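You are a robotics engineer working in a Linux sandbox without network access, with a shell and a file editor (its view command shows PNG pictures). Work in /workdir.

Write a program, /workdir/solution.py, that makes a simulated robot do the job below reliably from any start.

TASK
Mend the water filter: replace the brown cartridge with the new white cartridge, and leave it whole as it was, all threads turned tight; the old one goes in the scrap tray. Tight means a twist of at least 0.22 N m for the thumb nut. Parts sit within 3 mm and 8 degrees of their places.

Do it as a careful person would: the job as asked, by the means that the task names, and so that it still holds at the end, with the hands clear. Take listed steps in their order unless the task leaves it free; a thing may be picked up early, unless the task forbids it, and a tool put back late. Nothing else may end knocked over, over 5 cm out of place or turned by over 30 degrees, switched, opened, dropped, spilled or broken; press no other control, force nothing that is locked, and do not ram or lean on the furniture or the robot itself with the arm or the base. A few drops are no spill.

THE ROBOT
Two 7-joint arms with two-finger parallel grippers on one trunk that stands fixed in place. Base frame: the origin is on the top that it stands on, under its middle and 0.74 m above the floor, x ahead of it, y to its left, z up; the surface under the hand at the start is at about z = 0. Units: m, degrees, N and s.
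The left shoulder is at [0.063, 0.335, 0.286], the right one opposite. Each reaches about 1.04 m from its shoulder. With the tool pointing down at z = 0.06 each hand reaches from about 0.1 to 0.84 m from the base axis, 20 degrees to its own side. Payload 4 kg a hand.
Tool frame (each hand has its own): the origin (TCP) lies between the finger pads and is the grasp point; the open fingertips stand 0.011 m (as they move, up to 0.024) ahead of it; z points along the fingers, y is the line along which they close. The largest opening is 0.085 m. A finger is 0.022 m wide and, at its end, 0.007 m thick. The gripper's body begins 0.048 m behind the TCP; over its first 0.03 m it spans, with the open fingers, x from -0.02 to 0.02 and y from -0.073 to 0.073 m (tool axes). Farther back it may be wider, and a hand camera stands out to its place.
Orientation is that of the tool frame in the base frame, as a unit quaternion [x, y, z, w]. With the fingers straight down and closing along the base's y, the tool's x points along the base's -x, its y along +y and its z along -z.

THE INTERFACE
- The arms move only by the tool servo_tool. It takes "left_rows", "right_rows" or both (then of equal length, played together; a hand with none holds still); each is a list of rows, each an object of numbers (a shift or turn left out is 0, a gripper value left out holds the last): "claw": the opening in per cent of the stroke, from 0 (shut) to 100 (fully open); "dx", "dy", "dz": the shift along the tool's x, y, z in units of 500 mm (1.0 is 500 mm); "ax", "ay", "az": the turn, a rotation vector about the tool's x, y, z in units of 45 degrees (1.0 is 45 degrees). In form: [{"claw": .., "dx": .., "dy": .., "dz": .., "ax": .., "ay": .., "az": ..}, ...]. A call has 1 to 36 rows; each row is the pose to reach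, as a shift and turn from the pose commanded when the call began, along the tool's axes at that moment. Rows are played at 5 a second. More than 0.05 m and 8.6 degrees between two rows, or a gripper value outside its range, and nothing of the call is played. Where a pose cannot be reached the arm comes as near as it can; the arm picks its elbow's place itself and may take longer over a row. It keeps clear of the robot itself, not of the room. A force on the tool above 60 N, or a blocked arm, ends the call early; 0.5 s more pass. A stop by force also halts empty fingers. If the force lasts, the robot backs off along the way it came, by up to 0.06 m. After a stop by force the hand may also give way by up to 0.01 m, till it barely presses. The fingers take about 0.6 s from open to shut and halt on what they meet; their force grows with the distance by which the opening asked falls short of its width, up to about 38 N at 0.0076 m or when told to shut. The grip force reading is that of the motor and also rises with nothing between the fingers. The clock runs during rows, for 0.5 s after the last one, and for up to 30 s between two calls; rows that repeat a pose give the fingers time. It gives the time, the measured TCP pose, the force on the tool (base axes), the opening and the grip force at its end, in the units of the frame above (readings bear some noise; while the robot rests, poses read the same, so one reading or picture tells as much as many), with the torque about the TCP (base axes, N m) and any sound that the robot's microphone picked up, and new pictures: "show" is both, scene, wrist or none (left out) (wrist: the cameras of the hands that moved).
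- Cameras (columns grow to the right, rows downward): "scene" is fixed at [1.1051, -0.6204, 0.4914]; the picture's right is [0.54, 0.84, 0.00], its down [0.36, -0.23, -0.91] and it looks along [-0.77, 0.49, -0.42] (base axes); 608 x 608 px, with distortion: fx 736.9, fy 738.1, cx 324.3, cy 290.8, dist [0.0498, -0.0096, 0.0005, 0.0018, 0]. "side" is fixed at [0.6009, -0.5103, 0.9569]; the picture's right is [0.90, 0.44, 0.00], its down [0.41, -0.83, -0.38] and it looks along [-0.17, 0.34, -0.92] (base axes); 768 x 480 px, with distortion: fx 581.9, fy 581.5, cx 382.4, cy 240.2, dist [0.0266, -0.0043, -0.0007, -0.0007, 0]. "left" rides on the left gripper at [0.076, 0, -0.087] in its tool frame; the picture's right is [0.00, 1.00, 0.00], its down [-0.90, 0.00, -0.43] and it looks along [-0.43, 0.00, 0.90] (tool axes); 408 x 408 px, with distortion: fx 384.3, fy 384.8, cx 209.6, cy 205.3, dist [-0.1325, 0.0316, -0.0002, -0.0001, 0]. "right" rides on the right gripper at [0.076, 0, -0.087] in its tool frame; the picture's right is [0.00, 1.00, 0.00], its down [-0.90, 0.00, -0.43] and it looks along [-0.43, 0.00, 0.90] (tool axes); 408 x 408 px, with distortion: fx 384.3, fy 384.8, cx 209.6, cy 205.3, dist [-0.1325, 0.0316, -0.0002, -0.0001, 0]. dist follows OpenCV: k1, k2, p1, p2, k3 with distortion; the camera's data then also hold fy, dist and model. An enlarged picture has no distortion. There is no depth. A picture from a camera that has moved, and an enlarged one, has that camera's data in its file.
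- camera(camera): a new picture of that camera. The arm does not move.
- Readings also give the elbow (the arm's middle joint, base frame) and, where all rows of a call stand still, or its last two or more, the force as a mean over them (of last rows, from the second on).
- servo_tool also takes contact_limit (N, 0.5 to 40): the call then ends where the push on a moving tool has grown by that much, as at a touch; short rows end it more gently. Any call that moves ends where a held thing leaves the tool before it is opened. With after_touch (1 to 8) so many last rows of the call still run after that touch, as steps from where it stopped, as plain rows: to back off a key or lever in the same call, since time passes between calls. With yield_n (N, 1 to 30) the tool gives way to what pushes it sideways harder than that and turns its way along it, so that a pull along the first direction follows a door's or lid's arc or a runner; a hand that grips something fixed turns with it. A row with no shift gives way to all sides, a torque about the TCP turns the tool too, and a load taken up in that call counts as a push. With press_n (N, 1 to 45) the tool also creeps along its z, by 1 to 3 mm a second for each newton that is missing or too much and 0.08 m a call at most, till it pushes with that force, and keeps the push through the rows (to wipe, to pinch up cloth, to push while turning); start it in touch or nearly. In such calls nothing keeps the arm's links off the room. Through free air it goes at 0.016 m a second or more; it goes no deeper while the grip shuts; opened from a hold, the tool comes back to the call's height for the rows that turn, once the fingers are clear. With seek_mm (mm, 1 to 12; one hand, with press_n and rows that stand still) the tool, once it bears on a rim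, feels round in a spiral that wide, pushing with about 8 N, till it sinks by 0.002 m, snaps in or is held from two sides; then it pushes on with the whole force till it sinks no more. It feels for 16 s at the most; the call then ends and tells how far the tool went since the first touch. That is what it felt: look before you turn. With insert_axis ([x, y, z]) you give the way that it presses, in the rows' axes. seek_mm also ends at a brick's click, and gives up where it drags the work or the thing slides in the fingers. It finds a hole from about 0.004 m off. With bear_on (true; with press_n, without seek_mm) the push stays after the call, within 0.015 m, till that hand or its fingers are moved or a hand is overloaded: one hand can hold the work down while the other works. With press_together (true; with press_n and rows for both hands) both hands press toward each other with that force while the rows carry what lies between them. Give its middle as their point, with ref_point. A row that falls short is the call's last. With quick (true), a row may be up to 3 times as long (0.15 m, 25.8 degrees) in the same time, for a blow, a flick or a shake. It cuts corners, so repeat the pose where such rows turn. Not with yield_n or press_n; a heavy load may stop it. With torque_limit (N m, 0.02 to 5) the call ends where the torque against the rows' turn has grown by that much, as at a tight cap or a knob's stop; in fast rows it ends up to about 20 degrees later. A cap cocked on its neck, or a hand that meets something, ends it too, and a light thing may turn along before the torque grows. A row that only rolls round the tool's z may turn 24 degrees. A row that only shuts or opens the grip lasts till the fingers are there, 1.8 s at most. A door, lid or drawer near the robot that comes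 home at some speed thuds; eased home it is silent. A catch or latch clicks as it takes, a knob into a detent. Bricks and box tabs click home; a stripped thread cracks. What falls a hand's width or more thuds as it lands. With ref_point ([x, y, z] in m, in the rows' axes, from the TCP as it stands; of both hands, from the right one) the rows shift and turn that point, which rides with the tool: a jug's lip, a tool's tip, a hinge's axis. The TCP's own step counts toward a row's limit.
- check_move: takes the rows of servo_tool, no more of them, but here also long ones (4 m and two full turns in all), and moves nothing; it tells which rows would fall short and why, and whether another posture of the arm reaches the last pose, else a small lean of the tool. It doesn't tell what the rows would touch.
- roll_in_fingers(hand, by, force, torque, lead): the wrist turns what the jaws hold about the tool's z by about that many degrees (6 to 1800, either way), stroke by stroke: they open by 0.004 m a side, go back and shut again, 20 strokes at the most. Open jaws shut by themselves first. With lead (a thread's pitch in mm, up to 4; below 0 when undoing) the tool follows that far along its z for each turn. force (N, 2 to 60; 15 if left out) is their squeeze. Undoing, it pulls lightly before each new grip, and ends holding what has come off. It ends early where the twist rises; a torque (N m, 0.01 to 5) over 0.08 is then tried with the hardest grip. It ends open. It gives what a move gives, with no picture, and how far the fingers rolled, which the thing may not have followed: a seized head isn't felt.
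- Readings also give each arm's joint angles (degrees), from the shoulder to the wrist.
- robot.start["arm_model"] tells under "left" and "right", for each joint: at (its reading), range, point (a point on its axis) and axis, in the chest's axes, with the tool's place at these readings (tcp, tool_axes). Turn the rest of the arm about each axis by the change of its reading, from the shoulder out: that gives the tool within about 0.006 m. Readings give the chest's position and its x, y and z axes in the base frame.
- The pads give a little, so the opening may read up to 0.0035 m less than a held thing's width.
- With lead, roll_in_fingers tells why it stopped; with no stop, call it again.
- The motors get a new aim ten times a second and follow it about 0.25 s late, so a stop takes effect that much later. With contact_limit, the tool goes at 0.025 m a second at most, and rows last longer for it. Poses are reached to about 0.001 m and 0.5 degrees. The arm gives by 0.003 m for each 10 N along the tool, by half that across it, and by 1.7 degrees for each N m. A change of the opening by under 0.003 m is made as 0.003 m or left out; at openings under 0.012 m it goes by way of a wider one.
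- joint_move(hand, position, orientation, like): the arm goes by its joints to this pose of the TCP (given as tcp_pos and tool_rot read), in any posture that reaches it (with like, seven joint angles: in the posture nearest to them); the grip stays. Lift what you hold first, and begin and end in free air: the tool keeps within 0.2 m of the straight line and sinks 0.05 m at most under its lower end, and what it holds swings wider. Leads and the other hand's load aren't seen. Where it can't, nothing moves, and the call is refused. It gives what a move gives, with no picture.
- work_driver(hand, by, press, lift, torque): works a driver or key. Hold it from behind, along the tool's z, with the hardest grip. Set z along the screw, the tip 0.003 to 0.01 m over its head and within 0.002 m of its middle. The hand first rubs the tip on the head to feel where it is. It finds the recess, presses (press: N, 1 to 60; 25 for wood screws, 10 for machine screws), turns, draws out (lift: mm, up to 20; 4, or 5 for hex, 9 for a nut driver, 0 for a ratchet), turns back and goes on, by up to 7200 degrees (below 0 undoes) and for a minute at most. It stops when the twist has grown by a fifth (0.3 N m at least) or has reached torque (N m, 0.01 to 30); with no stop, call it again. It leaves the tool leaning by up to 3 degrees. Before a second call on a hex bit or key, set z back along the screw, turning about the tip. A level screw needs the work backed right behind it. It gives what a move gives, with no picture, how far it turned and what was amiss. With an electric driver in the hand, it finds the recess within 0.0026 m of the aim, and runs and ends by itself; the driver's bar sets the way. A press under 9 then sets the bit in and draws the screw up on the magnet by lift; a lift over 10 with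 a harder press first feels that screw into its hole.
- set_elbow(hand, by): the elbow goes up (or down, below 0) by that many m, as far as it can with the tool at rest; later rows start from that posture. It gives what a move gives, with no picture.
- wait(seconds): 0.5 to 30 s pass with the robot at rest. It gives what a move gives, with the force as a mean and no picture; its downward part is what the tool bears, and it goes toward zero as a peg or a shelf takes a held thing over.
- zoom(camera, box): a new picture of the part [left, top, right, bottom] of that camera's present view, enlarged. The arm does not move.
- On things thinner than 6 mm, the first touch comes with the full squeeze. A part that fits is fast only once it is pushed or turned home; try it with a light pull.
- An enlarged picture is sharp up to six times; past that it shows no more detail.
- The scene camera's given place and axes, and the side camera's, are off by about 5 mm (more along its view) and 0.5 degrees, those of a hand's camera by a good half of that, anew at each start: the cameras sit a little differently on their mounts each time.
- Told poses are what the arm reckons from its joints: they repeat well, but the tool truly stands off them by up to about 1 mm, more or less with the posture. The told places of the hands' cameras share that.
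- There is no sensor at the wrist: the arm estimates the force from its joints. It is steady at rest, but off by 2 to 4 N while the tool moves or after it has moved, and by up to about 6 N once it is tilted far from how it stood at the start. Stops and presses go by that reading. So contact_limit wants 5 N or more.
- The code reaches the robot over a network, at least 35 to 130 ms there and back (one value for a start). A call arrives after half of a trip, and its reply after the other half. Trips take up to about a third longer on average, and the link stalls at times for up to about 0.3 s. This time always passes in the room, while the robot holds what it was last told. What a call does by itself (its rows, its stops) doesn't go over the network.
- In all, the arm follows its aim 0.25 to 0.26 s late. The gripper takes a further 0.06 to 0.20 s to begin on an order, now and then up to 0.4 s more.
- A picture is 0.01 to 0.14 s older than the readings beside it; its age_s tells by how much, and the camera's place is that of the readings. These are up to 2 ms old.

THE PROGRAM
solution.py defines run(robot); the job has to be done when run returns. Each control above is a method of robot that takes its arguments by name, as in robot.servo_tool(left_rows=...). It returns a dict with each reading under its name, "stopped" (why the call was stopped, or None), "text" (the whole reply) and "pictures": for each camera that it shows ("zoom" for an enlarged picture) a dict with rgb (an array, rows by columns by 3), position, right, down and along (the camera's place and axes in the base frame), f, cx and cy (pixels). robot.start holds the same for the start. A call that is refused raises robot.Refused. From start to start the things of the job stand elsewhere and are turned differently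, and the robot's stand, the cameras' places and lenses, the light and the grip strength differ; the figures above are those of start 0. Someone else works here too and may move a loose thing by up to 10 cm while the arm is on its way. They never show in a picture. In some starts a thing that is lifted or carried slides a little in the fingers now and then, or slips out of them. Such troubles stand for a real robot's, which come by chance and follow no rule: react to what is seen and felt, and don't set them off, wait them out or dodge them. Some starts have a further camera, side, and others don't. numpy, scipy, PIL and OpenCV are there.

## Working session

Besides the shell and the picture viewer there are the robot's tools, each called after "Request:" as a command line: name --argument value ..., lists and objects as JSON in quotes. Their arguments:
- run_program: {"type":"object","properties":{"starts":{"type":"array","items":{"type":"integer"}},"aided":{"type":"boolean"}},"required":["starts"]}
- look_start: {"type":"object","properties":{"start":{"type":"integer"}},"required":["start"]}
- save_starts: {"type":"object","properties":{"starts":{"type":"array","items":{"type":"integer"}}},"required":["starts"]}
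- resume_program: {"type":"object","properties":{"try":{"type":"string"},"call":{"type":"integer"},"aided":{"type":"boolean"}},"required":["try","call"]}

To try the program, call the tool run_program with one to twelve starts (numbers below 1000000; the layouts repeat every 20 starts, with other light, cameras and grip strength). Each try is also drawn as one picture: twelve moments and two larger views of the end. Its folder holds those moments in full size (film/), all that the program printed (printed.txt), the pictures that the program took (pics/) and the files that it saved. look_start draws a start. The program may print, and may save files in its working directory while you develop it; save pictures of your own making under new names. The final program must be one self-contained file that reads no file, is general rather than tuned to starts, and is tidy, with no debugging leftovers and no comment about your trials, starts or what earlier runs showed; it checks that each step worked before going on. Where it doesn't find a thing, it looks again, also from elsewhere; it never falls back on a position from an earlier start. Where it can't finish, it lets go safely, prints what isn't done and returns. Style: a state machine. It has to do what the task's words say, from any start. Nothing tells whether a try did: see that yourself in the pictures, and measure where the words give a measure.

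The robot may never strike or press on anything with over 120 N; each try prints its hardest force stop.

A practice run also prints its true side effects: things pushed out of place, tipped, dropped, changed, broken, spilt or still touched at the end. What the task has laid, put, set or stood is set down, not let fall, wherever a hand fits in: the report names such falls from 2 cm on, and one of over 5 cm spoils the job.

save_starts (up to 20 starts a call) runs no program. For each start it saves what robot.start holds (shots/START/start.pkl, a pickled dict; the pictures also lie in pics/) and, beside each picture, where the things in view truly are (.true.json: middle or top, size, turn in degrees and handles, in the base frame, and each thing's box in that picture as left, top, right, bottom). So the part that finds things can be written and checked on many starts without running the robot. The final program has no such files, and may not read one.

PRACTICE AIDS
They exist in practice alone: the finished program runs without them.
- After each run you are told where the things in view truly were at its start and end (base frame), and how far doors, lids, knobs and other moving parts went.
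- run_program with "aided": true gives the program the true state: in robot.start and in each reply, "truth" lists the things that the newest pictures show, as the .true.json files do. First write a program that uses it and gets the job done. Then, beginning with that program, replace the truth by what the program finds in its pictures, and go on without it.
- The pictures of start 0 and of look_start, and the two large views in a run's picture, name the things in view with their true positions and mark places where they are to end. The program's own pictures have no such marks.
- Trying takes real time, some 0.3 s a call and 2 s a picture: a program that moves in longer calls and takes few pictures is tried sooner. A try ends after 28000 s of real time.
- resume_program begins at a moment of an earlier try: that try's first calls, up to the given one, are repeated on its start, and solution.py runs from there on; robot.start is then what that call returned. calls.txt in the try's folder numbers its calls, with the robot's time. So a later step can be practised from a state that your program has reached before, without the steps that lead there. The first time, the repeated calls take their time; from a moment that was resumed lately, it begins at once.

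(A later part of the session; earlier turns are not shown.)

View /workdir/pics/ov0.png

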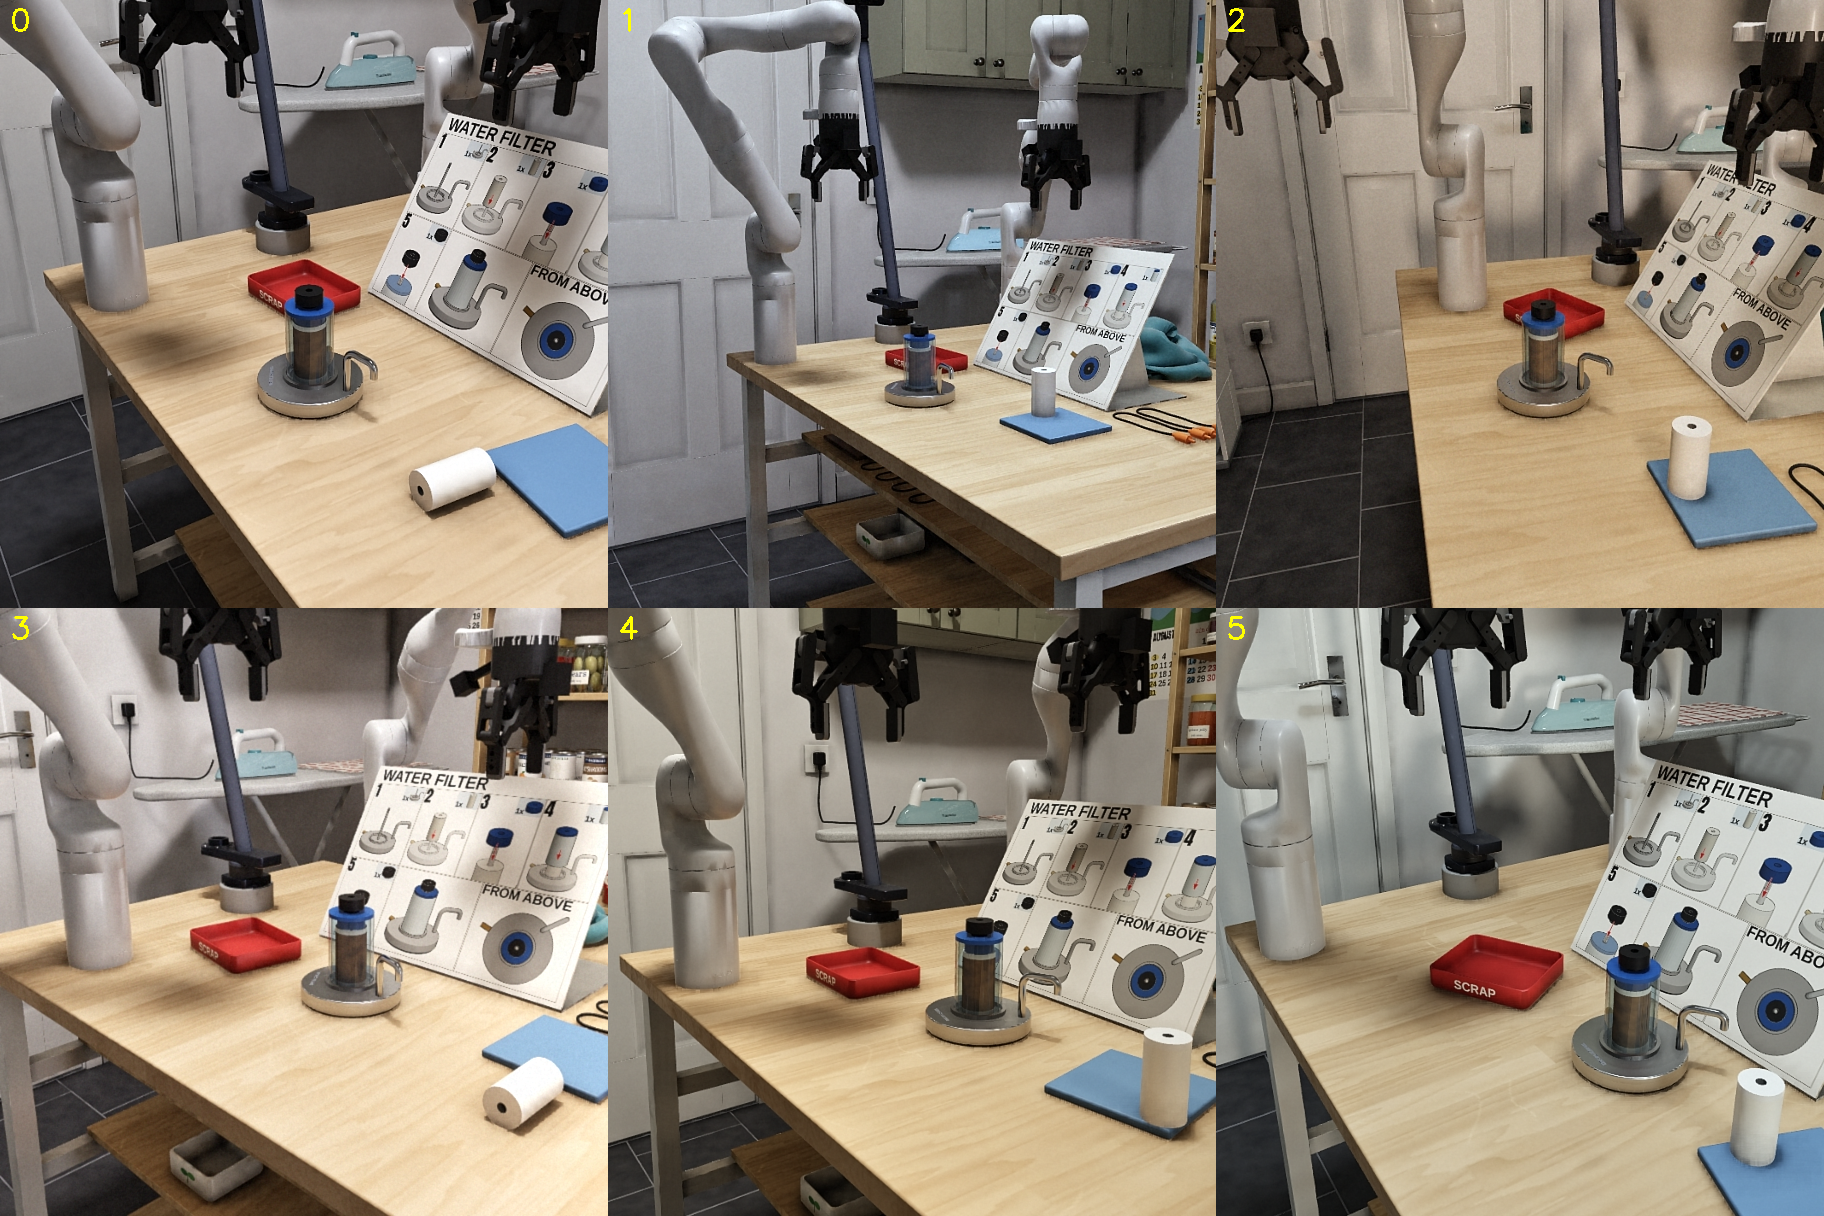

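View /workdir/pics/ov6.png

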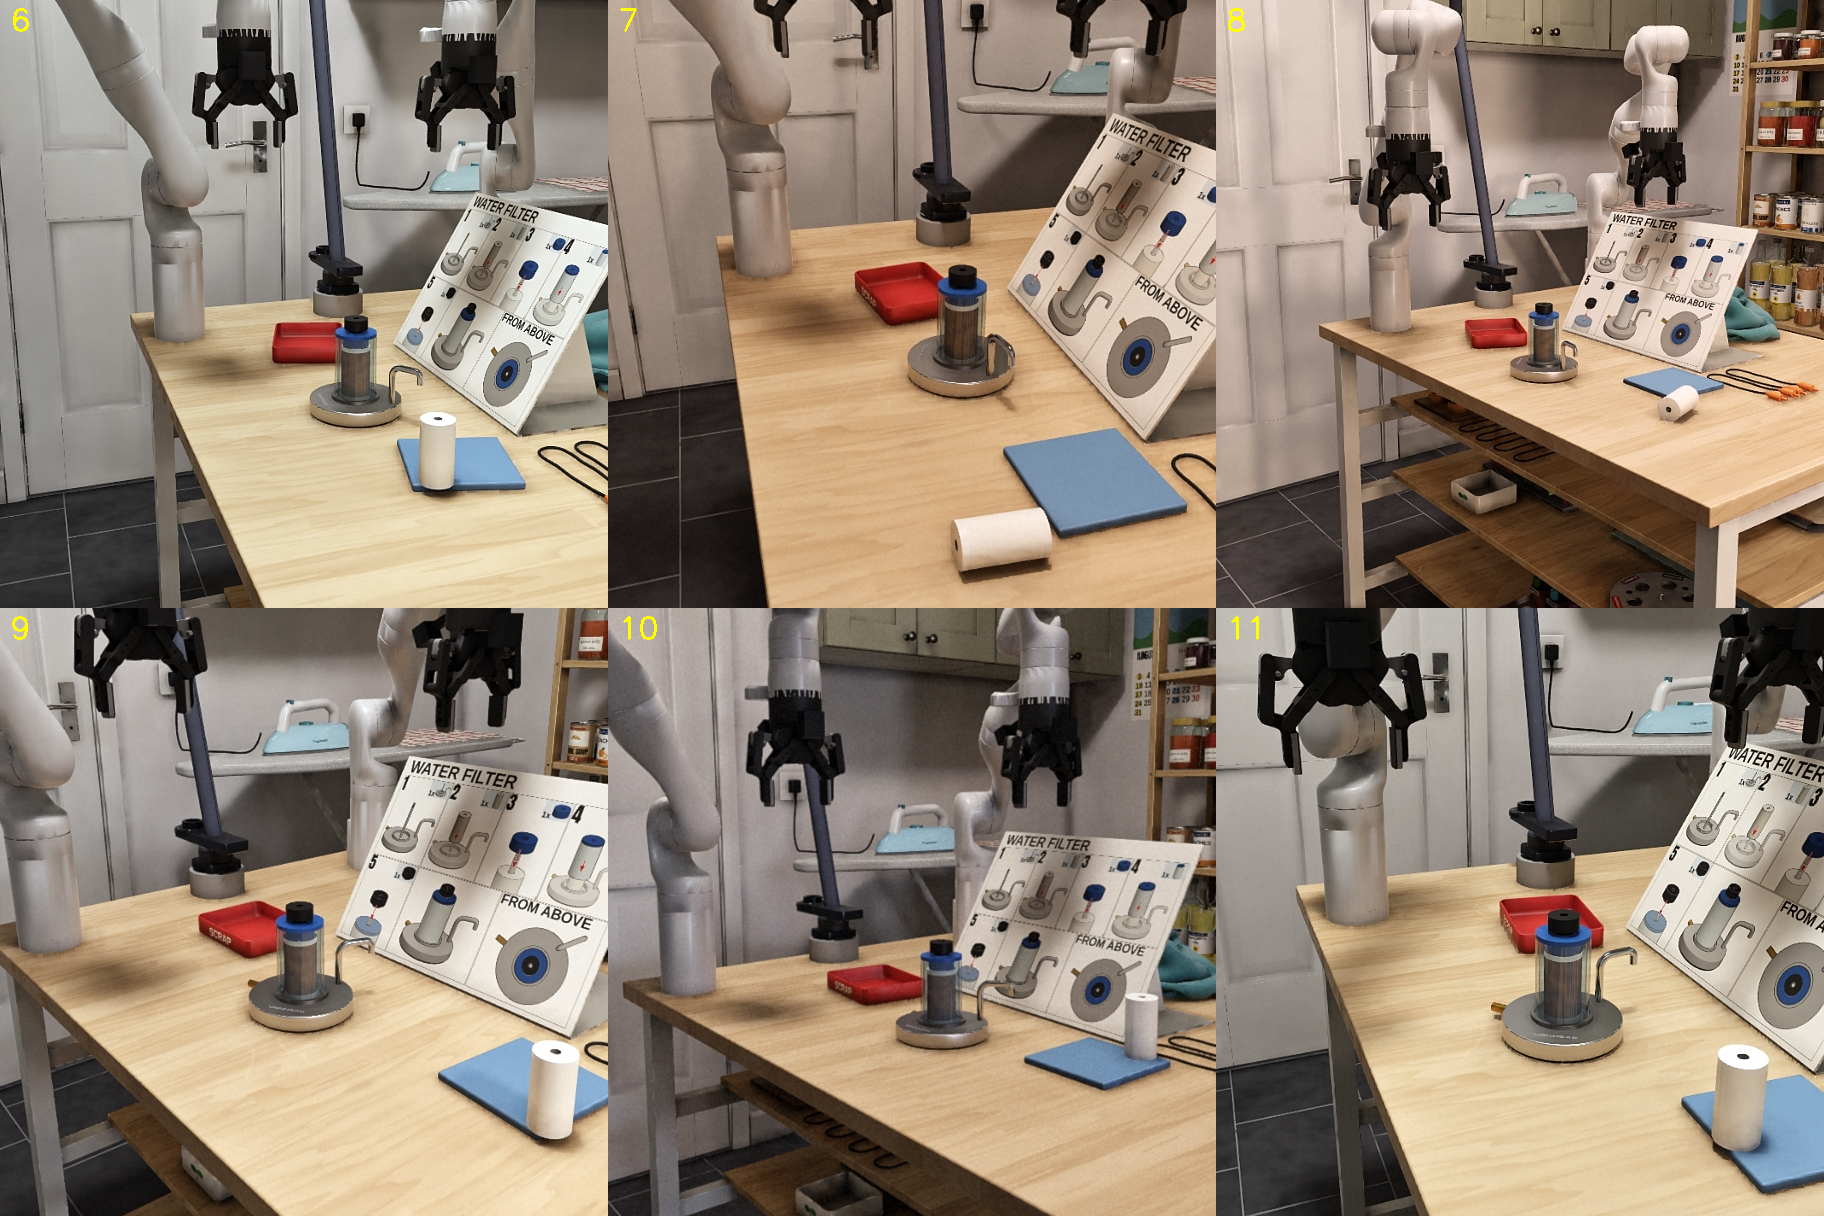

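View /workdir/pics/ov12.png

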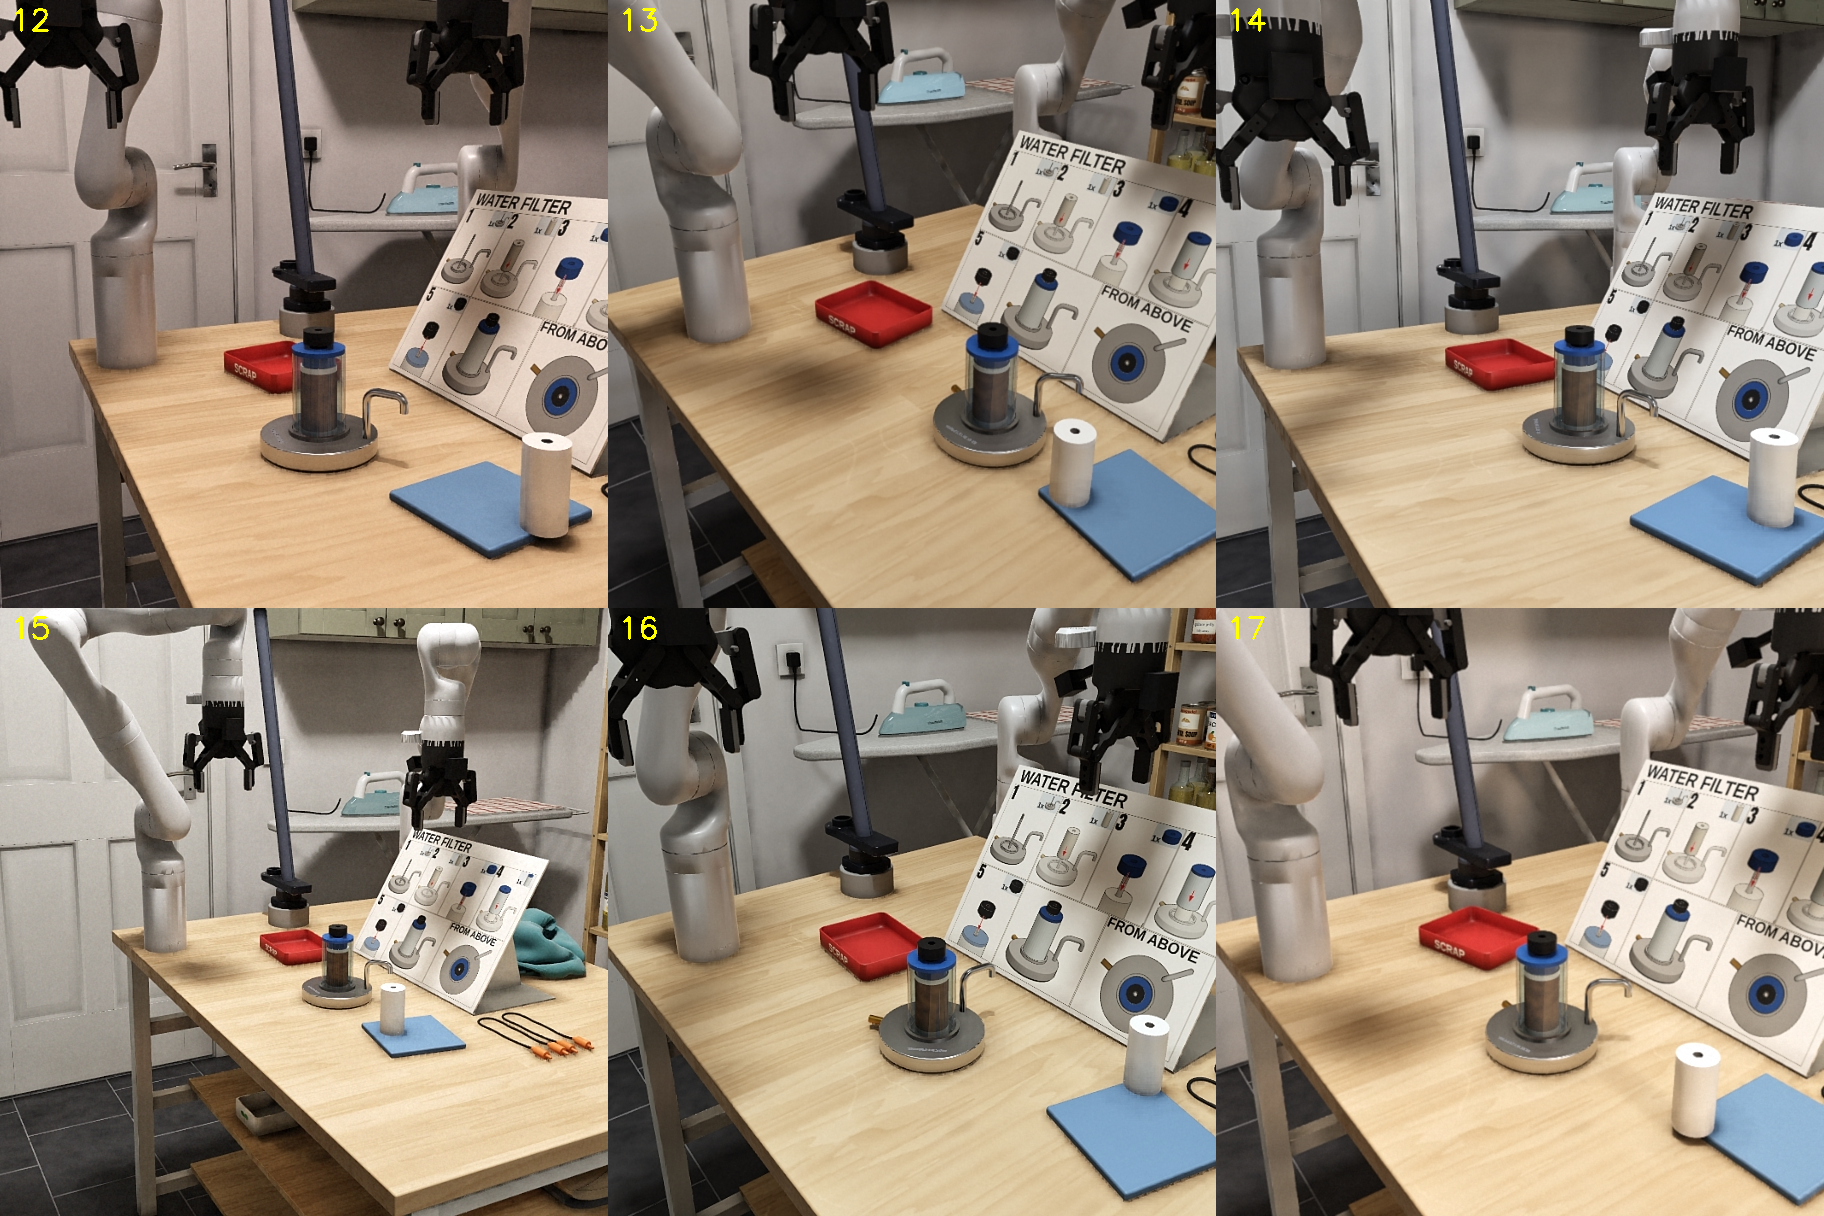

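```bash
cd /workdir; cat > lib.py <<'E'
import numpy as np, cv2, pickle
from scipy.spatial.transform import Rotation as Rot
def down(yaw=0., tilt=0.):
    """tool pointing down; yaw 0: camera toward the robot. tilt: about tool y"""
    return (Rot.from_euler('z',yaw,degrees=True)*Rot.from_quat([0,1,0,0])*Rot.from_euler('y',tilt,degrees=True)).as_matrix()
class Arm:
    def __init__(s,robot,hand='right'):
        s.r=robot; s.h=hand; s.last=robot.start
    def upd(s,r): s.last=r; return r
    @property
    def p(s): return np.array(s.last[s.h+'_tcp_pos'])
    @property
    def R(s): return Rot.from_quat(s.last[s.h+'_tool_rot']).as_matrix()
    @property
    def F(s): return np.array(s.last[s.h+'_contact_force'])
    @property
    def T(s): return np.array(s.last[s.h+'_torque'])
    @property
    def w(s): return s.last[s.h+'_grip_width']
    @property
    def q(s): return s.last[s.h+'_joint angles']
    def st(s,tag=''):
        print(f"[{s.last['time']:.1f}] {tag} p={s.p} rv={np.round(Rot.from_matrix(down().T@s.R).as_rotvec(degrees=True),1)} F={s.F} T={s.T} w={s.w} g={s.last[s.h+'_grasp_force']} q={s.q} stop={s.last['stopped']}")
    def rows(s,p=None,R=None,step=0.03,ang=7.,claw=None,hold=0):
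        p=s.p if p is None else np.array(p,float); R=s.R if R is None else R
        d=s.R.T@(p-s.p); rv=Rot.from_matrix(s.R.T@R).as_rotvec(degrees=True)
        n=int(max(1,np.ceil(np.linalg.norm(d)/step),np.ceil(np.linalg.norm(rv)/ang)))
        out=[]
        for i in list(range(1,n+1))+[n]*hold:
            a=d*i/n/0.5; b=rv*i/n/45
            row=dict(dx=a[0],dy=a[1],dz=a[2],ax=b[0],ay=b[1],az=b[2])
            if claw is not None: row['claw']=claw
            out.append({k:float(v) for k,v in row.items()})
        return out
    def servo(s,rows,**k):
        return s.upd(s.r.servo_tool(**{s.h+'_rows':rows},**k))
    def go(s,p=None,R=None,step=0.03,ang=7.,claw=None,hold=0,**k):
        for _ in range(5):
            rows=s.rows(p,R,step,ang,claw,hold)
            r=s.servo(rows[:36],**k)
            if len(rows)<=36 or r['stopped']: break
        return r
    def claw(s,c,**k): return s.servo([dict(claw=float(c))],**k)
    def pic(s,cam=None): return s.r.camera(camera=cam or s.h)['pictures'][cam or s.h]
def truth(r,name):
    for t in r.get('truth',[]):
        if t['name']==name: return t
E
cat > mk.sh <<'E'
#!/bin/bash
cat lib.py $1 > solution.py
E
chmod +x mk.sh
cat > e1.py <<'E'
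def run(robot):
    print(robot.start.keys()); print(robot.start.get('truth'))
    a=Arm(robot)
    robot.zoom(camera='scene',box=[250,270,390,430])
    robot.zoom(camera='side',box=[340,0,630,215])
    a.go([0.447,-0.219,0.20],down(0)); a.st()
    r=robot.camera(camera='right'); print(r['text']); print(r.get('truth'))
    robot.zoom(camera='right',box=[140,150,280,290])
    a.go([0.447,-0.219,0.16],down(0)); a.st()
    robot.camera(camera='right')
    robot.zoom(camera='scene',box=[200,150,420,430])
    a.go([0.40,-0.12,0.28],down(80,-35)); a.st()
    robot.camera(camera='right')
    robot.zoom(camera='right',box=[0,0,204,204])
    robot.zoom(camera='right',box=[204,0,408,204])
E
./mk.sh e1.py
```

```text
(no output)
```

Request:
run_program --starts '[0]' --aided true

```text
start 0: the program ran to its end; ended at 8 s after 12 calls; force stops 0; side effects: none; picture: runs/002_start0/film.png
truly, at the start (base frame, m): filter base middle [0.447, -0.211, 0.065], turned -30.0 degrees; white cartridge middle [0.685, -0.202, 0.019], turned -5.0 degrees; sealing collar middle [0.447, -0.219, 0.105], turned -30.0 degrees; filter housing middle [0.447, -0.219, 0.07], turned -30.0 degrees; thumb nut middle [0.447, -0.219, 0.127], turned -30.0 degrees; brown cartridge middle [0.447, -0.219, 0.06], turned -30.0 degrees; filter leaflet middle [0.461, 0.108, 0.133], turned 2.0 degrees; small blue board middle [0.733, -0.084, 0.005], turned -8.0 degrees; drip hose middle [0.78, 0.025, 0.003]; drip hose middle [0.78, 0.078, 0.003]; scrap tray middle [0.217, -0.089, 0.015], turned 4.0 degrees; teal shorts middle [0.474, 0.322, 0.031], its own corners (two of the hem, then the upper outer ends) [[0.441, 0.269, 0.001], [0.541, 0.23, 0.001], [0.543, 0.406, 0.001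], [0.412, 0.349, 0.002]], the middle of its top edge [0.389, 0.407, 0.001], 20% lying open
truly, at the end (base frame, m): filter base middle [0.447, -0.211, 0.065], turned -30.0 degrees; white cartridge middle [0.685, -0.202, 0.019], turned -5.0 degrees; sealing collar middle [0.447, -0.219, 0.105], turned -30.0 degrees; filter housing middle [0.447, -0.219, 0.07], turned -30.0 degrees; thumb nut middle [0.447, -0.219, 0.127], turned -30.0 degrees; brown cartridge middle [0.447, -0.219, 0.06], turned -30.0 degrees; filter leaflet middle [0.461, 0.108, 0.133], turned 2.0 degrees; scrap tray middle [0.217, -0.089, 0.015], turned 4.0 degrees; small blue board middle [0.733, -0.084, 0.005], turned -8.0 degrees; drip hose middle [0.78, 0.025, 0.003]; drip hose middle [0.78, 0.078, 0.003]; teal shorts middle [0.474, 0.322, 0.031], its own corners (two of the hem, then the upper outer ends) [[0.441, 0.269, 0.001], [0.541, 0.23, 0.001], [0.543, 0.406, 0.001], [0.412, 0.349, 0.002]], the middle of its top edge [0.389, 0.407, 0.001], 20% lying open
2.4]  p=[ 0.4469 -0.2191  0.1995] rv=[ 0.   0.1 -0.1] F=[1.7 0.5 0.1] T=[-0.09  0.28  0.13] w=0.0851 g=0.0 q=[145.2, -42.3, 99.7, 105.5, 44.1, 72.2, 121.3] stop=None
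taken
[{'name': 'filter base', 'centre': [0.447, -0.211, 0.065], 'size': [0.16, 0.142, 0.129], 'yaw': -30.0, 'tilt': 0, 'foot_top_z': [0.0, 0.129]}, {'name': 'white cartridge', 'centre': [0.685, -0.202, 0.019], 'size': [0.04, 0.04, 0.076], 'yaw': -5.0, 'tilt': 90, 'foot_top_z': [-0.009, 0.048]}, {'name': 'sealing collar', 'centre': [0.447, -0.219, 0.105], 'size': [0.036, 0.036, 0.014], 'yaw': -30.0, 'tilt': 0, 'foot_top_z': [0.098, 0.112]}, {'name': 'filter housing', 'centre': [0.447, -0.219, 0.07], 'size': [0.058, 0.058, 0.095], 'yaw': -30.0, 'tilt': 0, 'foot_top_z': [0.022, 0.117]}, {'name': 'thumb nut', 'centre': [0.447, -0.219, 0.127], 'size': [0.034, 0.034, 0.019], 'yaw': -30.0, 'tilt': 0, 'foot_top_z': [0.117, 0.136]}, {'name': 'brown cartridge', 'centre': [0.447, -0.219, 0.06], 'size': [0.04, 0.04, 0.076], 'yaw': -30.0, 'tilt': 0, 'foot_top_z': [0.022, 0.098]}, {'name': 'filter leaflet', 'centre': [0.461, 0.108, 0.133], 'size': [0.42, 0.193, 0.265], 'yaw': 2.0, 'tilt': 0, 'foot_top_z': [0.0, 0.265]}, {'name': 'scrap tray', 'centre': [0.217, -0.089, 0.015], 'size': [0.15, 0.12, 0.03], 'yaw': 4.0, 'tilt': 0, 'foot_top_z': [0.0, 0.03]}, {'name': 'small blue board', 'centre': [0.733, -0.084, 0.005], 'size': [0.13, 0.13, 0.01], 'yaw': -8.0, 'tilt': 0, 'foot_top_z': [0.0, 0.01]}, {'name': 'drip hose', 'centre': [0.78, 0.025, 0.003], 'corners': [[0.854, 0.008, 0.007], [0.854, 0.042, 0.007], [0.716, 0.038, 0.002], [0.715, 0.012, 0.002]], 'top_z': 0.007}, {'name': 'drip hose', 'centre': [0.78, 0.078, 0.003], 'corners': [[0.854, 0.061, 0.007], [0.854, 0.095, 0.007], [0.716, 0.091, 0.002], [0.715, 0.065, 0.002]], 'top_z': 0.007}, {'name': 'teal shorts', 'centre': [0.474, 0.322, 0.031], 'corners': [[0.567, 0.218, 0.001], [0.614, 0.362, 0.003], [0.364, 0.405, 0.002], [0.361, 0.268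, 0.034]], 'top_z': 0.099, 'own_corners': [[0.441, 0.269, 0.001], [0.541, 0.23, 0.001], [0.543, 0.406, 0.001], [0.412, 0.349, 0.002]], 'lies_open': 0.2, 'neck': [0.389, 0.407, 0.001]}]
[3.7]  p=[ 0.4475 -0.2192  0.1597] rv=[ 0.1  0.1 -0.1] F=[-0.2  0.7  0.4] T=[-0.02  0.08  0.13] w=0.0851 g=0.0 q=[147.3, -44.7, 104.2, 109.1, 47.9, 66.8, 118.7] stop=None
[7.2]  p=[ 0.4    -0.1199  0.281 ] rv=[-24.3 -29.2 -77.3] F=[-0.7 -1.3 -0.6] T=[ 0.12  0.01 -0.08] w=0.0851 g=0.0 q=[137.1, -70.2, 56.2, 117.8, 59.3, 72.9, 173.4] stop=None
```

```bash
cd /workdir; ls -R runs/002_start0; cat runs/002_start0/calls.txt; head -c 400 runs/002_start0/printed.txt; cat runs/002_start0/pics/*zoom*.json | head -c 1500
cat > mont.py <<'E'
import sys,cv2,numpy as np
# mont.py out cols size files...
out,cols,size=sys.argv[1],int(sys.argv[2]),int(sys.argv[3])
ims=[]
for f in sys.argv[4:]:
    im=cv2.imread(f); h,w=im.shape[:2]; k=size/max(h,w)
    im=cv2.resize(im,(int(w*k),int(h*k)),interpolation=cv2.INTER_AREA if k<1 else cv2.INTER_CUBIC)
    c=np.zeros((size,size,3),np.uint8); c[:im.shape[0],:im.shape[1]]=im
    p=f.split('/'); lab=(p[1][:14]+' ' if len(p)>2 else '')+p[-1][:-4]
    cv2.putText(c,lab,(3,12),0,0.4,(0,255,255),1); ims.append(c)
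while len(ims)%cols: ims.append(np.zeros_like(ims[0]))
cv2.imwrite(out,np.vstack([np.hstack(ims[i:i+cols]) for i in range(0,len(ims),cols)]))
E
python3 mont.py pics/m.png 3 520 $(ls runs/002_start0/pics/*.png | grep -v /000_)
```

```text
runs/002_start0:
calls.txt
film
film.png
pics
printed.txt
solution.py

runs/002_start0/film:
00_0s.png
01_0s.png
02_0s.png
03_7s.png
04_7s.png
05_7s.png
06_7s.png
07_7s.png
08_7s.png
09_8s.png
10_8s.png
11_8s.png

runs/002_start0/pics:
000_left.json
000_left.png
000_right.json
000_right.png
000_scene.json
000_scene.png
000_side.json
000_side.png
001_zoom.json
001_zoom.png
002_zoom.json
002_zoom.png
004_right.json
004_right.png
005_zoom.json
005_zoom.png
007_right.json
007_right.png
008_zoom.json
008_zoom.png
011_right.json
011_right.png
012_zoom.json
012_zoom.png
013_zoom.json
013_zoom.png
1 0.1 s zoom
2 0.2 s zoom
3 2.4 s servo_tool
4 2.6 s camera
5 2.7 s zoom
6 3.7 s servo_tool
7 3.9 s camera
8 4.0 s zoom
9 7.2 s servo_tool
10 7.4 s camera
11 7.5 s zoom
12 7.6 s zoom
dict_keys(['stopped', 'text', 'time', 'left_tcp_pos', 'left_tool_rot', 'left_contact_force', 'left_torque', 'left_grip_width', 'left_grasp_force', 'left_joint angles', 'left_elbow', 'right_tcp_pos', 'right_tool_rot', 'right_contact_force', 'right_torque', 'right_grip_width', 'right_grasp_force', 'right_joint angles', 'right_elbow', 'chest position', 'chest axes', 'truth', 'pictures', 'arm_model']){"position": [1.1051, -0.6204, 0.4914], "right": [0.535, 0.8448, 0.0], "down": [0.3558, -0.2254, -0.907], "along": [-0.7662, 0.4853, -0.4212], "f": 2809.4, "cx": 320.5, "cy": 79.0, "age_s": 0.096}{"position": [0.6009, -0.5103, 0.9569], "right": [0.8975, 0.441, 0.0], "down": [0.4078, -0.8299, -0.3809], "along": [-0.168, 0.3418, -0.9246], "f": 1305.0, "cx": 154.9, "cy": 536.0, "age_s":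 0.056}{"position": [0.3694, -0.2183, 0.2867], "right": [-0.0005, 1.0, -0.0007], "down": [0.9025, 0.0007, 0.4307], "along": [0.4307, -0.0005, -0.9025], "f": 1108.1, "cx": 202.8, "cy": 160.8, "age_s": 0.022}{"position": [1.1051, -0.6204, 0.4914], "right": [0.535, 0.8448, 0.0], "down": [0.3558, -0.2254, -0.907], "along": [-0.7662, 0.4853, -0.4212], "f": 1605.5, "cx": 335.2, "cy": 305.7, "age_s": 0.123}{"position": [0.3791, -0.2296, 0.3082], "right": [-0.984, 0.1778, -0.0022], "down": [0.0856, 0.4846, 0.8705], "along": [0.1558, 0.8565, -0.4921], "f": 709.5, "cx": 418.3, "cy": 409.7, "age_s": 0.026}{"position": [0.3791, -0.2296, 0.3081], "right": [-0.984, 0.1783, -0.0021], "down": [0.086, 0.4847, 0.8704], "along": [0.1562, 0.8563, -0.4923], "f": 714.0, "cx": 10.7, "cy": 410.3, "age_s": 0.036}
```

View /workdir/pics/m.png

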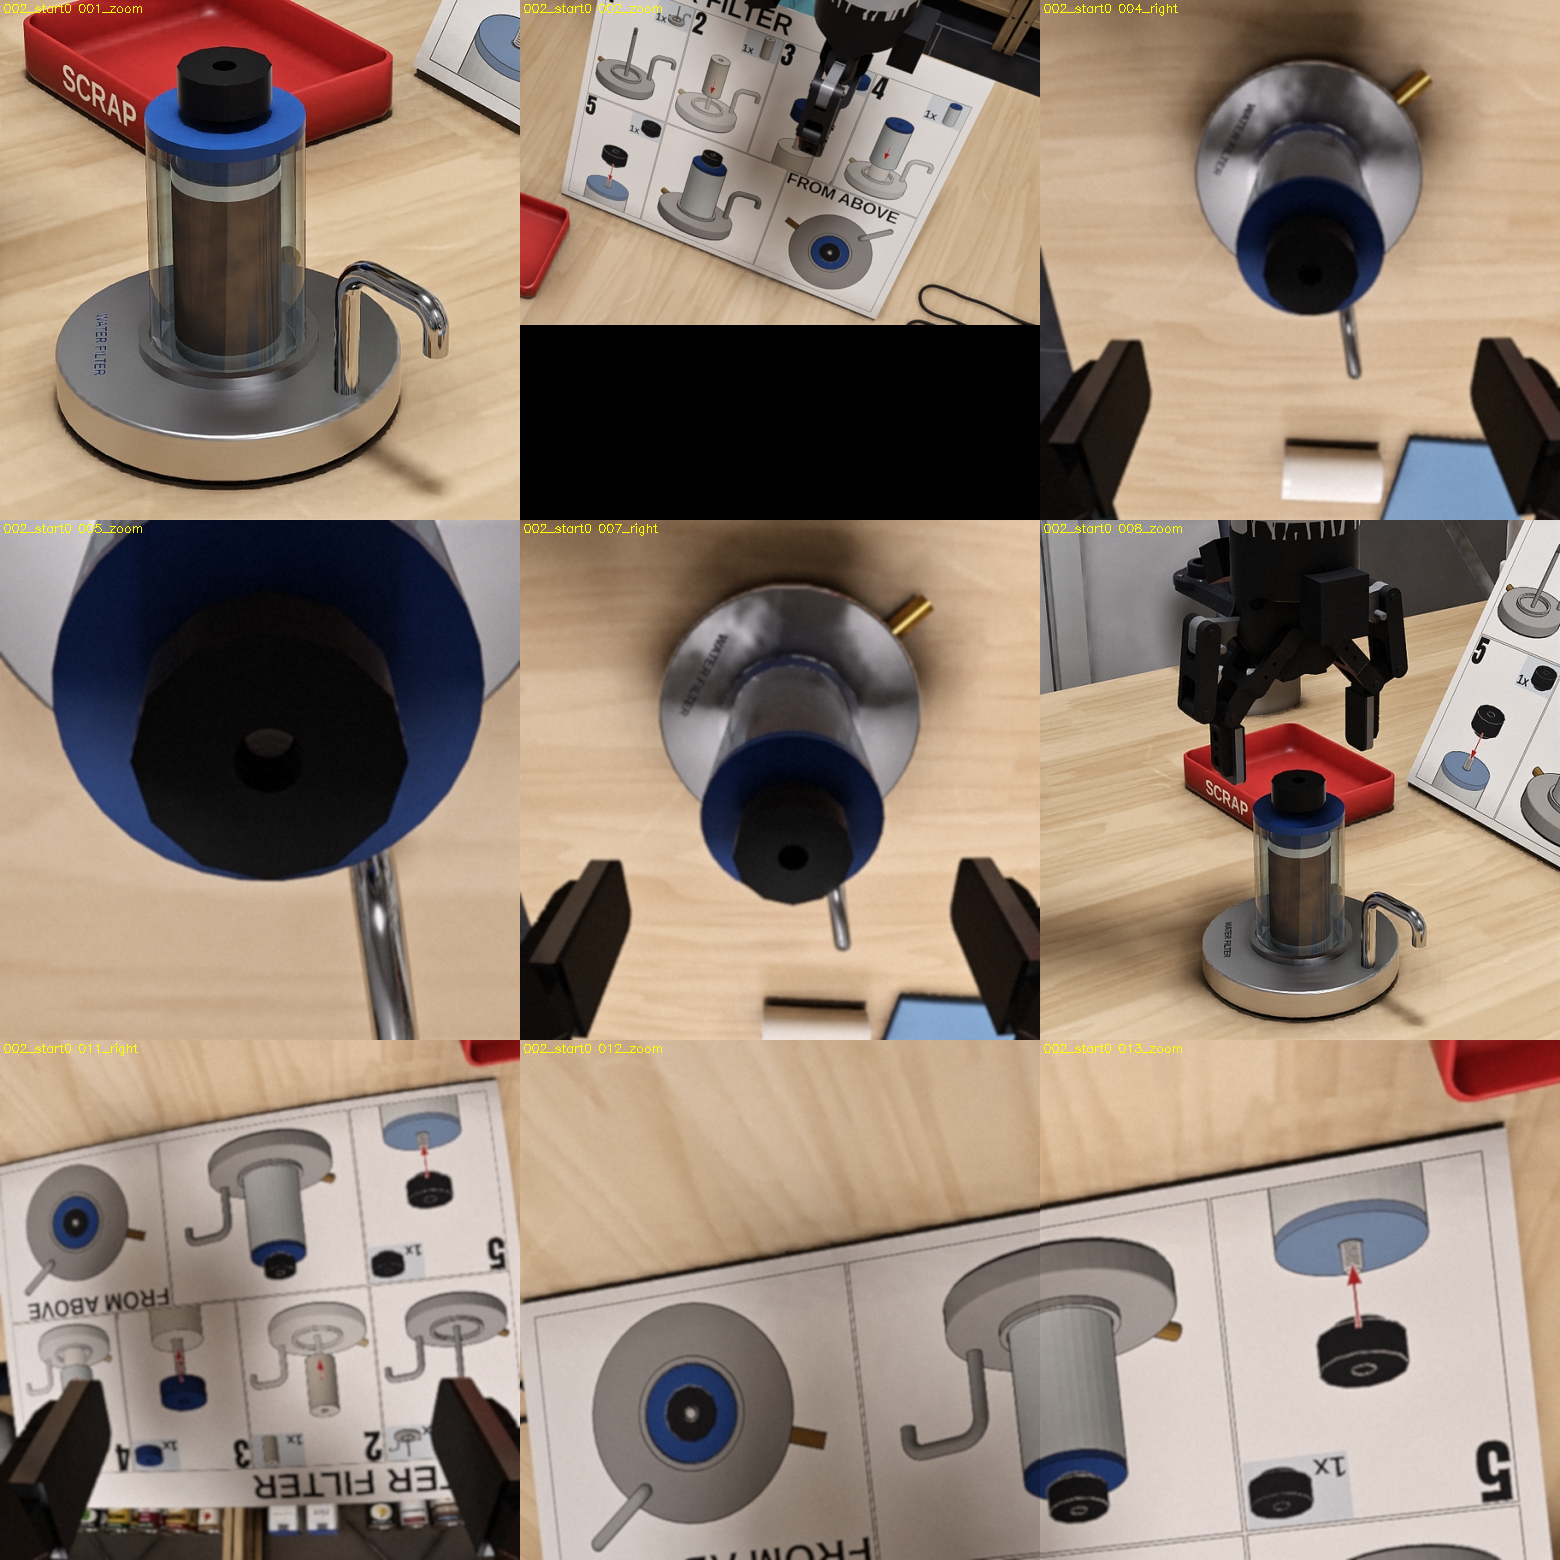

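```bash
cd /workdir; cat > e2.py <<'E'
def tr(r,*names):
    for n in names:
        t=truth(r,n)
        if t: print('     ',n,t['centre'],t['yaw'],t['tilt'])
def run(robot):
    a=Arm(robot)
    c=np.array([0.447,-0.219,0])
    a.go(c+[0,0,0.19],down(0),claw=65); a.st()
    a.go(c+[0,0,0.143],down(0),step=0.01); a.st()
    robot.zoom(camera='scene',box=[250,230,370,350])
    a.claw(0); a.st('grip')
    robot.zoom(camera='scene',box=[250,230,370,350])
    for i in range(12):
        r=a.upd(robot.roll_in_fingers(hand='right',by=-180,force=30,lead=-1.25,torque=0.6)); a.st('roll'); print(r['text'].split('chest axes')[0].split('time:')[0], '|', r['text'].split('chest axes')[1][55:], [k for k in r if not k.startswith(('left','right','chest'))])
        tr(robot.camera(camera='right'),'thumb nut','filter base','filter housing')
        if a.w<0.035: break
    robot.zoom(camera='scene',box=[250,230,370,350])
E
./mk.sh e2.py
```

```text
(no output)
```

Request:
run_program --starts '[0]' --aided true

```text
start 0: the program ran to its end; ended at 265 s after 30 calls; force stops 0; side effects: none; picture: runs/003_start0/film.png
truly, at the start (base frame, m): filter base middle [0.447, -0.211, 0.065], turned -30.0 degrees; white cartridge middle [0.685, -0.202, 0.019], turned -5.0 degrees; sealing collar middle [0.447, -0.219, 0.105], turned -30.0 degrees; filter housing middle [0.447, -0.219, 0.07], turned -30.0 degrees; thumb nut middle [0.447, -0.219, 0.127], turned -30.0 degrees; brown cartridge middle [0.447, -0.219, 0.06], turned -30.0 degrees; filter leaflet middle [0.461, 0.108, 0.133], turned 2.0 degrees; small blue board middle [0.733, -0.084, 0.005], turned -8.0 degrees; drip hose middle [0.78, 0.025, 0.003]; drip hose middle [0.78, 0.078, 0.003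]; scrap tray middle [0.217, -0.089, 0.015], turned 4.0 degrees; teal shorts middle [0.474, 0.322, 0.031], its own corners (two of the hem, then the upper outer ends) [[0.441, 0.269, 0.001], [0.541, 0.23, 0.001], [0.543, 0.406, 0.001], [0.412, 0.349, 0.002]], the middle of its top edge [0.389, 0.407, 0.001], 20% lying open
truly, at the end (base frame, m): filter base middle [0.447, -0.212, 0.065], turned -30.0 degrees; white cartridge middle [0.685, -0.202, 0.019], turned -5.0 degrees; sealing collar middle [0.447, -0.219, 0.105], turned -30.0 degrees; filter housing middle [0.447, -0.219, 0.07], turned -30.0 degrees; thumb nut middle [0.447, -0.219, 0.134], turned -30.0 degrees; brown cartridge middle [0.447, -0.219, 0.06], turned -30.0 degrees; filter leaflet middle [0.461, 0.108, 0.133], turned 2.0 degrees; scrap tray middle [0.217, -0.089, 0.015], turned 4.0 degrees; small blue board middle [0.733, -0.084, 0.005], turned -8.0 degrees; drip hose middle [0.78, 0.025, 0.003]; drip hose middle [0.78, 0.078, 0.003]; teal shorts middle [0.474, 0.322, 0.031], its own corners (two of the hem, then the upper outer ends) [[0.441, 0.269, 0.001], [0.541, 0.23, 0.001], [0.543, 0.406, 0.001], [0.412, 0.349, 0.002]], the middle of its top edge [0.389, 0.407, 0.001], 20% lying open
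[146.2, -62.9, 86.0, 110.9, 63.5, 83.4, 103.7] stop=None
 | ingers rolled: -180.0
strokes: 2 ['stopped', 'text', 'time', 'fingers rolled', 'strokes', 'truth', 'pictures']
      thumb nut [0.447, -0.219, 0.131] 150.0 0
      filter base [0.447, -0.212, 0.065] -30.0 0
      filter housing [0.447, -0.219, 0.07] -30.0 0
[178.0] roll p=[ 0.4471 -0.2191  0.1469] rv=[-0.6  0.  -0.3] F=[-0.3 -1.2 -0.9] T=[ 0.32 -0.02 -0.06] w=0.0505 g=0.1 q=[146.3, -63.1, 86.0, 110.4, 63.2, 83.7, 104.0] stop=None
 | ingers rolled: -180.0
strokes: 2 ['stopped', 'text', 'time', 'fingers rolled', 'strokes', 'truth', 'pictures']
      thumb nut [0.447, -0.219, 0.132] -29.0 0
      filter base [0.447, -0.212, 0.065] -30.0 0
      filter housing [0.447, -0.219, 0.07] -30.0 0
[199.9] roll p=[ 0.4468 -0.2188  0.1478] rv=[-0.5  0.1 -0.8] F=[0.  0.5 0.1] T=[-0.09  0.16  0.05] w=0.0505 g=0.1 q=[146.5, -63.2, 85.8, 110.2, 63.2, 84.2, 104.4] stop=None
 | ingers rolled: -180.0
strokes: 2 ['stopped', 'text', 'time', 'fingers rolled', 'strokes', 'truth', 'pictures']
      thumb nut [0.447, -0.219, 0.132] 151.0 0
      filter base [0.447, -0.212, 0.065] -30.0 0
      filter housing [0.447, -0.219, 0.07] -30.0 0
[221.5] roll p=[ 0.4474 -0.2189  0.1485] rv=[-0.3  0.5 -0.5] F=[-0.9 -0.6 -0.4] T=[ 0.09 -0.03 -0.09] w=0.0505 g=0.0 q=[146.7, -63.4, 85.8, 109.7, 62.9, 84.8, 104.4] stop=None
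 | ingers rolled: -180.0
strokes: 2 ['stopped', 'text', 'time', 'fingers rolled', 'strokes', 'truth', 'pictures']
      thumb nut [0.447, -0.219, 0.133] -30.0 0
      filter base [0.447, -0.212, 0.065] -30.0 0
      filter housing [0.447, -0.219, 0.07] -30.0 0
[243.2] roll p=[ 0.4469 -0.2188  0.1487] rv=[ 0.2  0.8 -0.2] F=[-0.7  1.6 -0.5] T=[-0.25  0.28  0.13] w=0.0505 g=0.0 q=[147.1, -63.3, 85.9, 109.4, 62.8, 85.2, 104.1] stop=None
 | ingers rolled: -180.0
strokes: 2 ['stopped', 'text', 'time', 'fingers rolled', 'strokes', 'truth', 'pictures']
      thumb nut [0.447, -0.219, 0.134] 150.0 0
      filter base [0.447, -0.212, 0.065] -30.0 0
      filter housing [0.447, -0.219, 0.07] -30.0 0
[264.8] roll p=[ 0.4468 -0.2186  0.1495] rv=[ 0.6  0.8 -0.5] F=[-0.3  0.3 -1.4] T=[-0.09  0.18 -0.04] w=0.0505 g=0.1 q=[147.5, -63.4, 85.9, 109.1, 62.8, 85.8, 104.1] stop=None
 | ingers rolled: -180.0
strokes: 2 ['stopped', 'text', 'time', 'fingers rolled', 'strokes', 'truth', 'pictures']
      thumb nut [0.447, -0.219, 0.134] -30.0 0
      filter base [0.447, -0.212, 0.065] -30.0 0
      filter housing [0.447, -0.219, 0.07] -30.0 0
```

```bash
cd /workdir; head -30 runs/003_start0/printed.txt | cut -c1-200; python3 mont.py pics/m.png 3 480 $(ls runs/003_start0/pics/*zoom.png)
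```

```text
[2.1]  p=[ 0.4475 -0.2193  0.1894] rv=[0.  0.1 0. ] F=[-0.3 -0.6  0.1] T=[ 0.03  0.08 -0.03] w=0.0551 g=0.0 q=[145.7, -43.1, 100.7, 106.4, 45.2, 71.0, 120.5] stop=None
[3.8]  p=[ 0.4468 -0.2185  0.1434] rv=[0.  0.1 0. ] F=[-0.3  0.2 -0.1] T=[-0.02  0.01  0.16] w=0.0551 g=0.0 q=[148.2, -46.2, 105.5, 110.5, 50.1, 65.0, 116.9] stop=None
[5.7] grip p=[ 0.4468 -0.2187  0.1436] rv=[ 0.   0.  -0.1] F=[-0.7 -0.6  0.5] T=[ 0.31 -0.07  0.15] w=0.0338 g=38.1 q=[148.1, -46.2, 105.5, 110.5, 50.1, 65.0, 116.9] stop=None
[27.0] roll p=[ 0.4468 -0.2186  0.1436] rv=[0.6 0.2 0.3] F=[ 1.2  0.2 -0.2] T=[-0.13  0.21  0.07] w=0.0505 g=0.0 q=[147.2, -54.2, 96.2, 110.2, 57.2, 74.1, 109.2] stop=None
 | ingers rolled: -180.0
strokes: 2 ['stopped', 'text', 'time', 'fingers rolled', 'strokes', 'truth', 'pictures']
      thumb nut [0.447, -0.219, 0.127] 150.0 0
      filter base [0.447, -0.211, 0.065] -30.0 0
      filter housing [0.447, -0.219, 0.07] -30.0 0
[48.6] roll p=[ 0.4466 -0.2186  0.1439] rv=[0.6 0.1 0.2] F=[ 0.4  1.9 -0.3] T=[-0.29  0.06 -0.1 ] w=0.0505 g=0.0 q=[147.1, -58.5, 91.5, 110.3, 60.5, 79.0, 105.9] stop=None
 | ingers rolled: -180.0
strokes: 2 ['stopped', 'text', 'time', 'fingers rolled', 'strokes', 'truth', 'pictures']
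      thumb nut [0.447, -0.219, 0.128] -30.0 0
      filter base [0.447, -0.211, 0.065] -30.0 0
      filter housing [0.447, -0.219, 0.07] -30.0 0
[70.3] roll p=[ 0.4472 -0.2185  0.1445] rv=[ 0.3 -0.2  0. ] F=[-0.1  0.9 -0.8] T=[-0.27  0.16  0.04] w=0.0505 g=0.0 q=[147.0, -60.7, 88.9, 110.5, 62.3, 81.5, 104.5] stop=None
 | ingers rolled: -180.0
strokes: 2 ['stopped', 'text', 'time', 'fingers rolled', 'strokes', 'truth', 'pictures']
      thumb nut [0.447, -0.219, 0.129] 150.0 0
      filter base [0.447, -0.211, 0.065] -30.0 0
      filter housing [0.447, -0.219, 0.07] -30.0 0
[91.6] roll p=[ 0.4472 -0.2188  0.1453] rv=[ 0.1 -0.5 -0.2] F=[0.  0.2 0.6] T=[-0.17  0.03 -0.03] w=0.0505 g=0.1 q=[146.7, -61.8, 87.4, 110.8, 63.2, 82.5, 103.8] stop=None
 | ingers rolled: -180.0
strokes: 2 ['stopped', 'text', 'time', 'fingers rolled', 'strokes', 'truth', 'pictures']
      thumb nut [0.447, -0.219, 0.129] -30.0 0
      filter base [0.447, -0.211, 0.065] -30.0 0
      filter housing [0.447, -0.219, 0.07] -30.0 0
[113.2] roll p=[ 0.4471 -0.2189  0.1455] rv=[-0.2 -0.6 -0.2] F=[-0.4  0.2  0. ] T=[0.02 0.01 0.13] w=0.0505 g=0.0 q=[146.5, -62.5, 86.6, 111.0, 63.6, 82.9, 103.4] stop=None
 | ingers rolled: -180.0
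strokes: 2 ['stopped', 'text', 'time', 'fingers rolled', 'strokes', 'truth', 'pictures']
```

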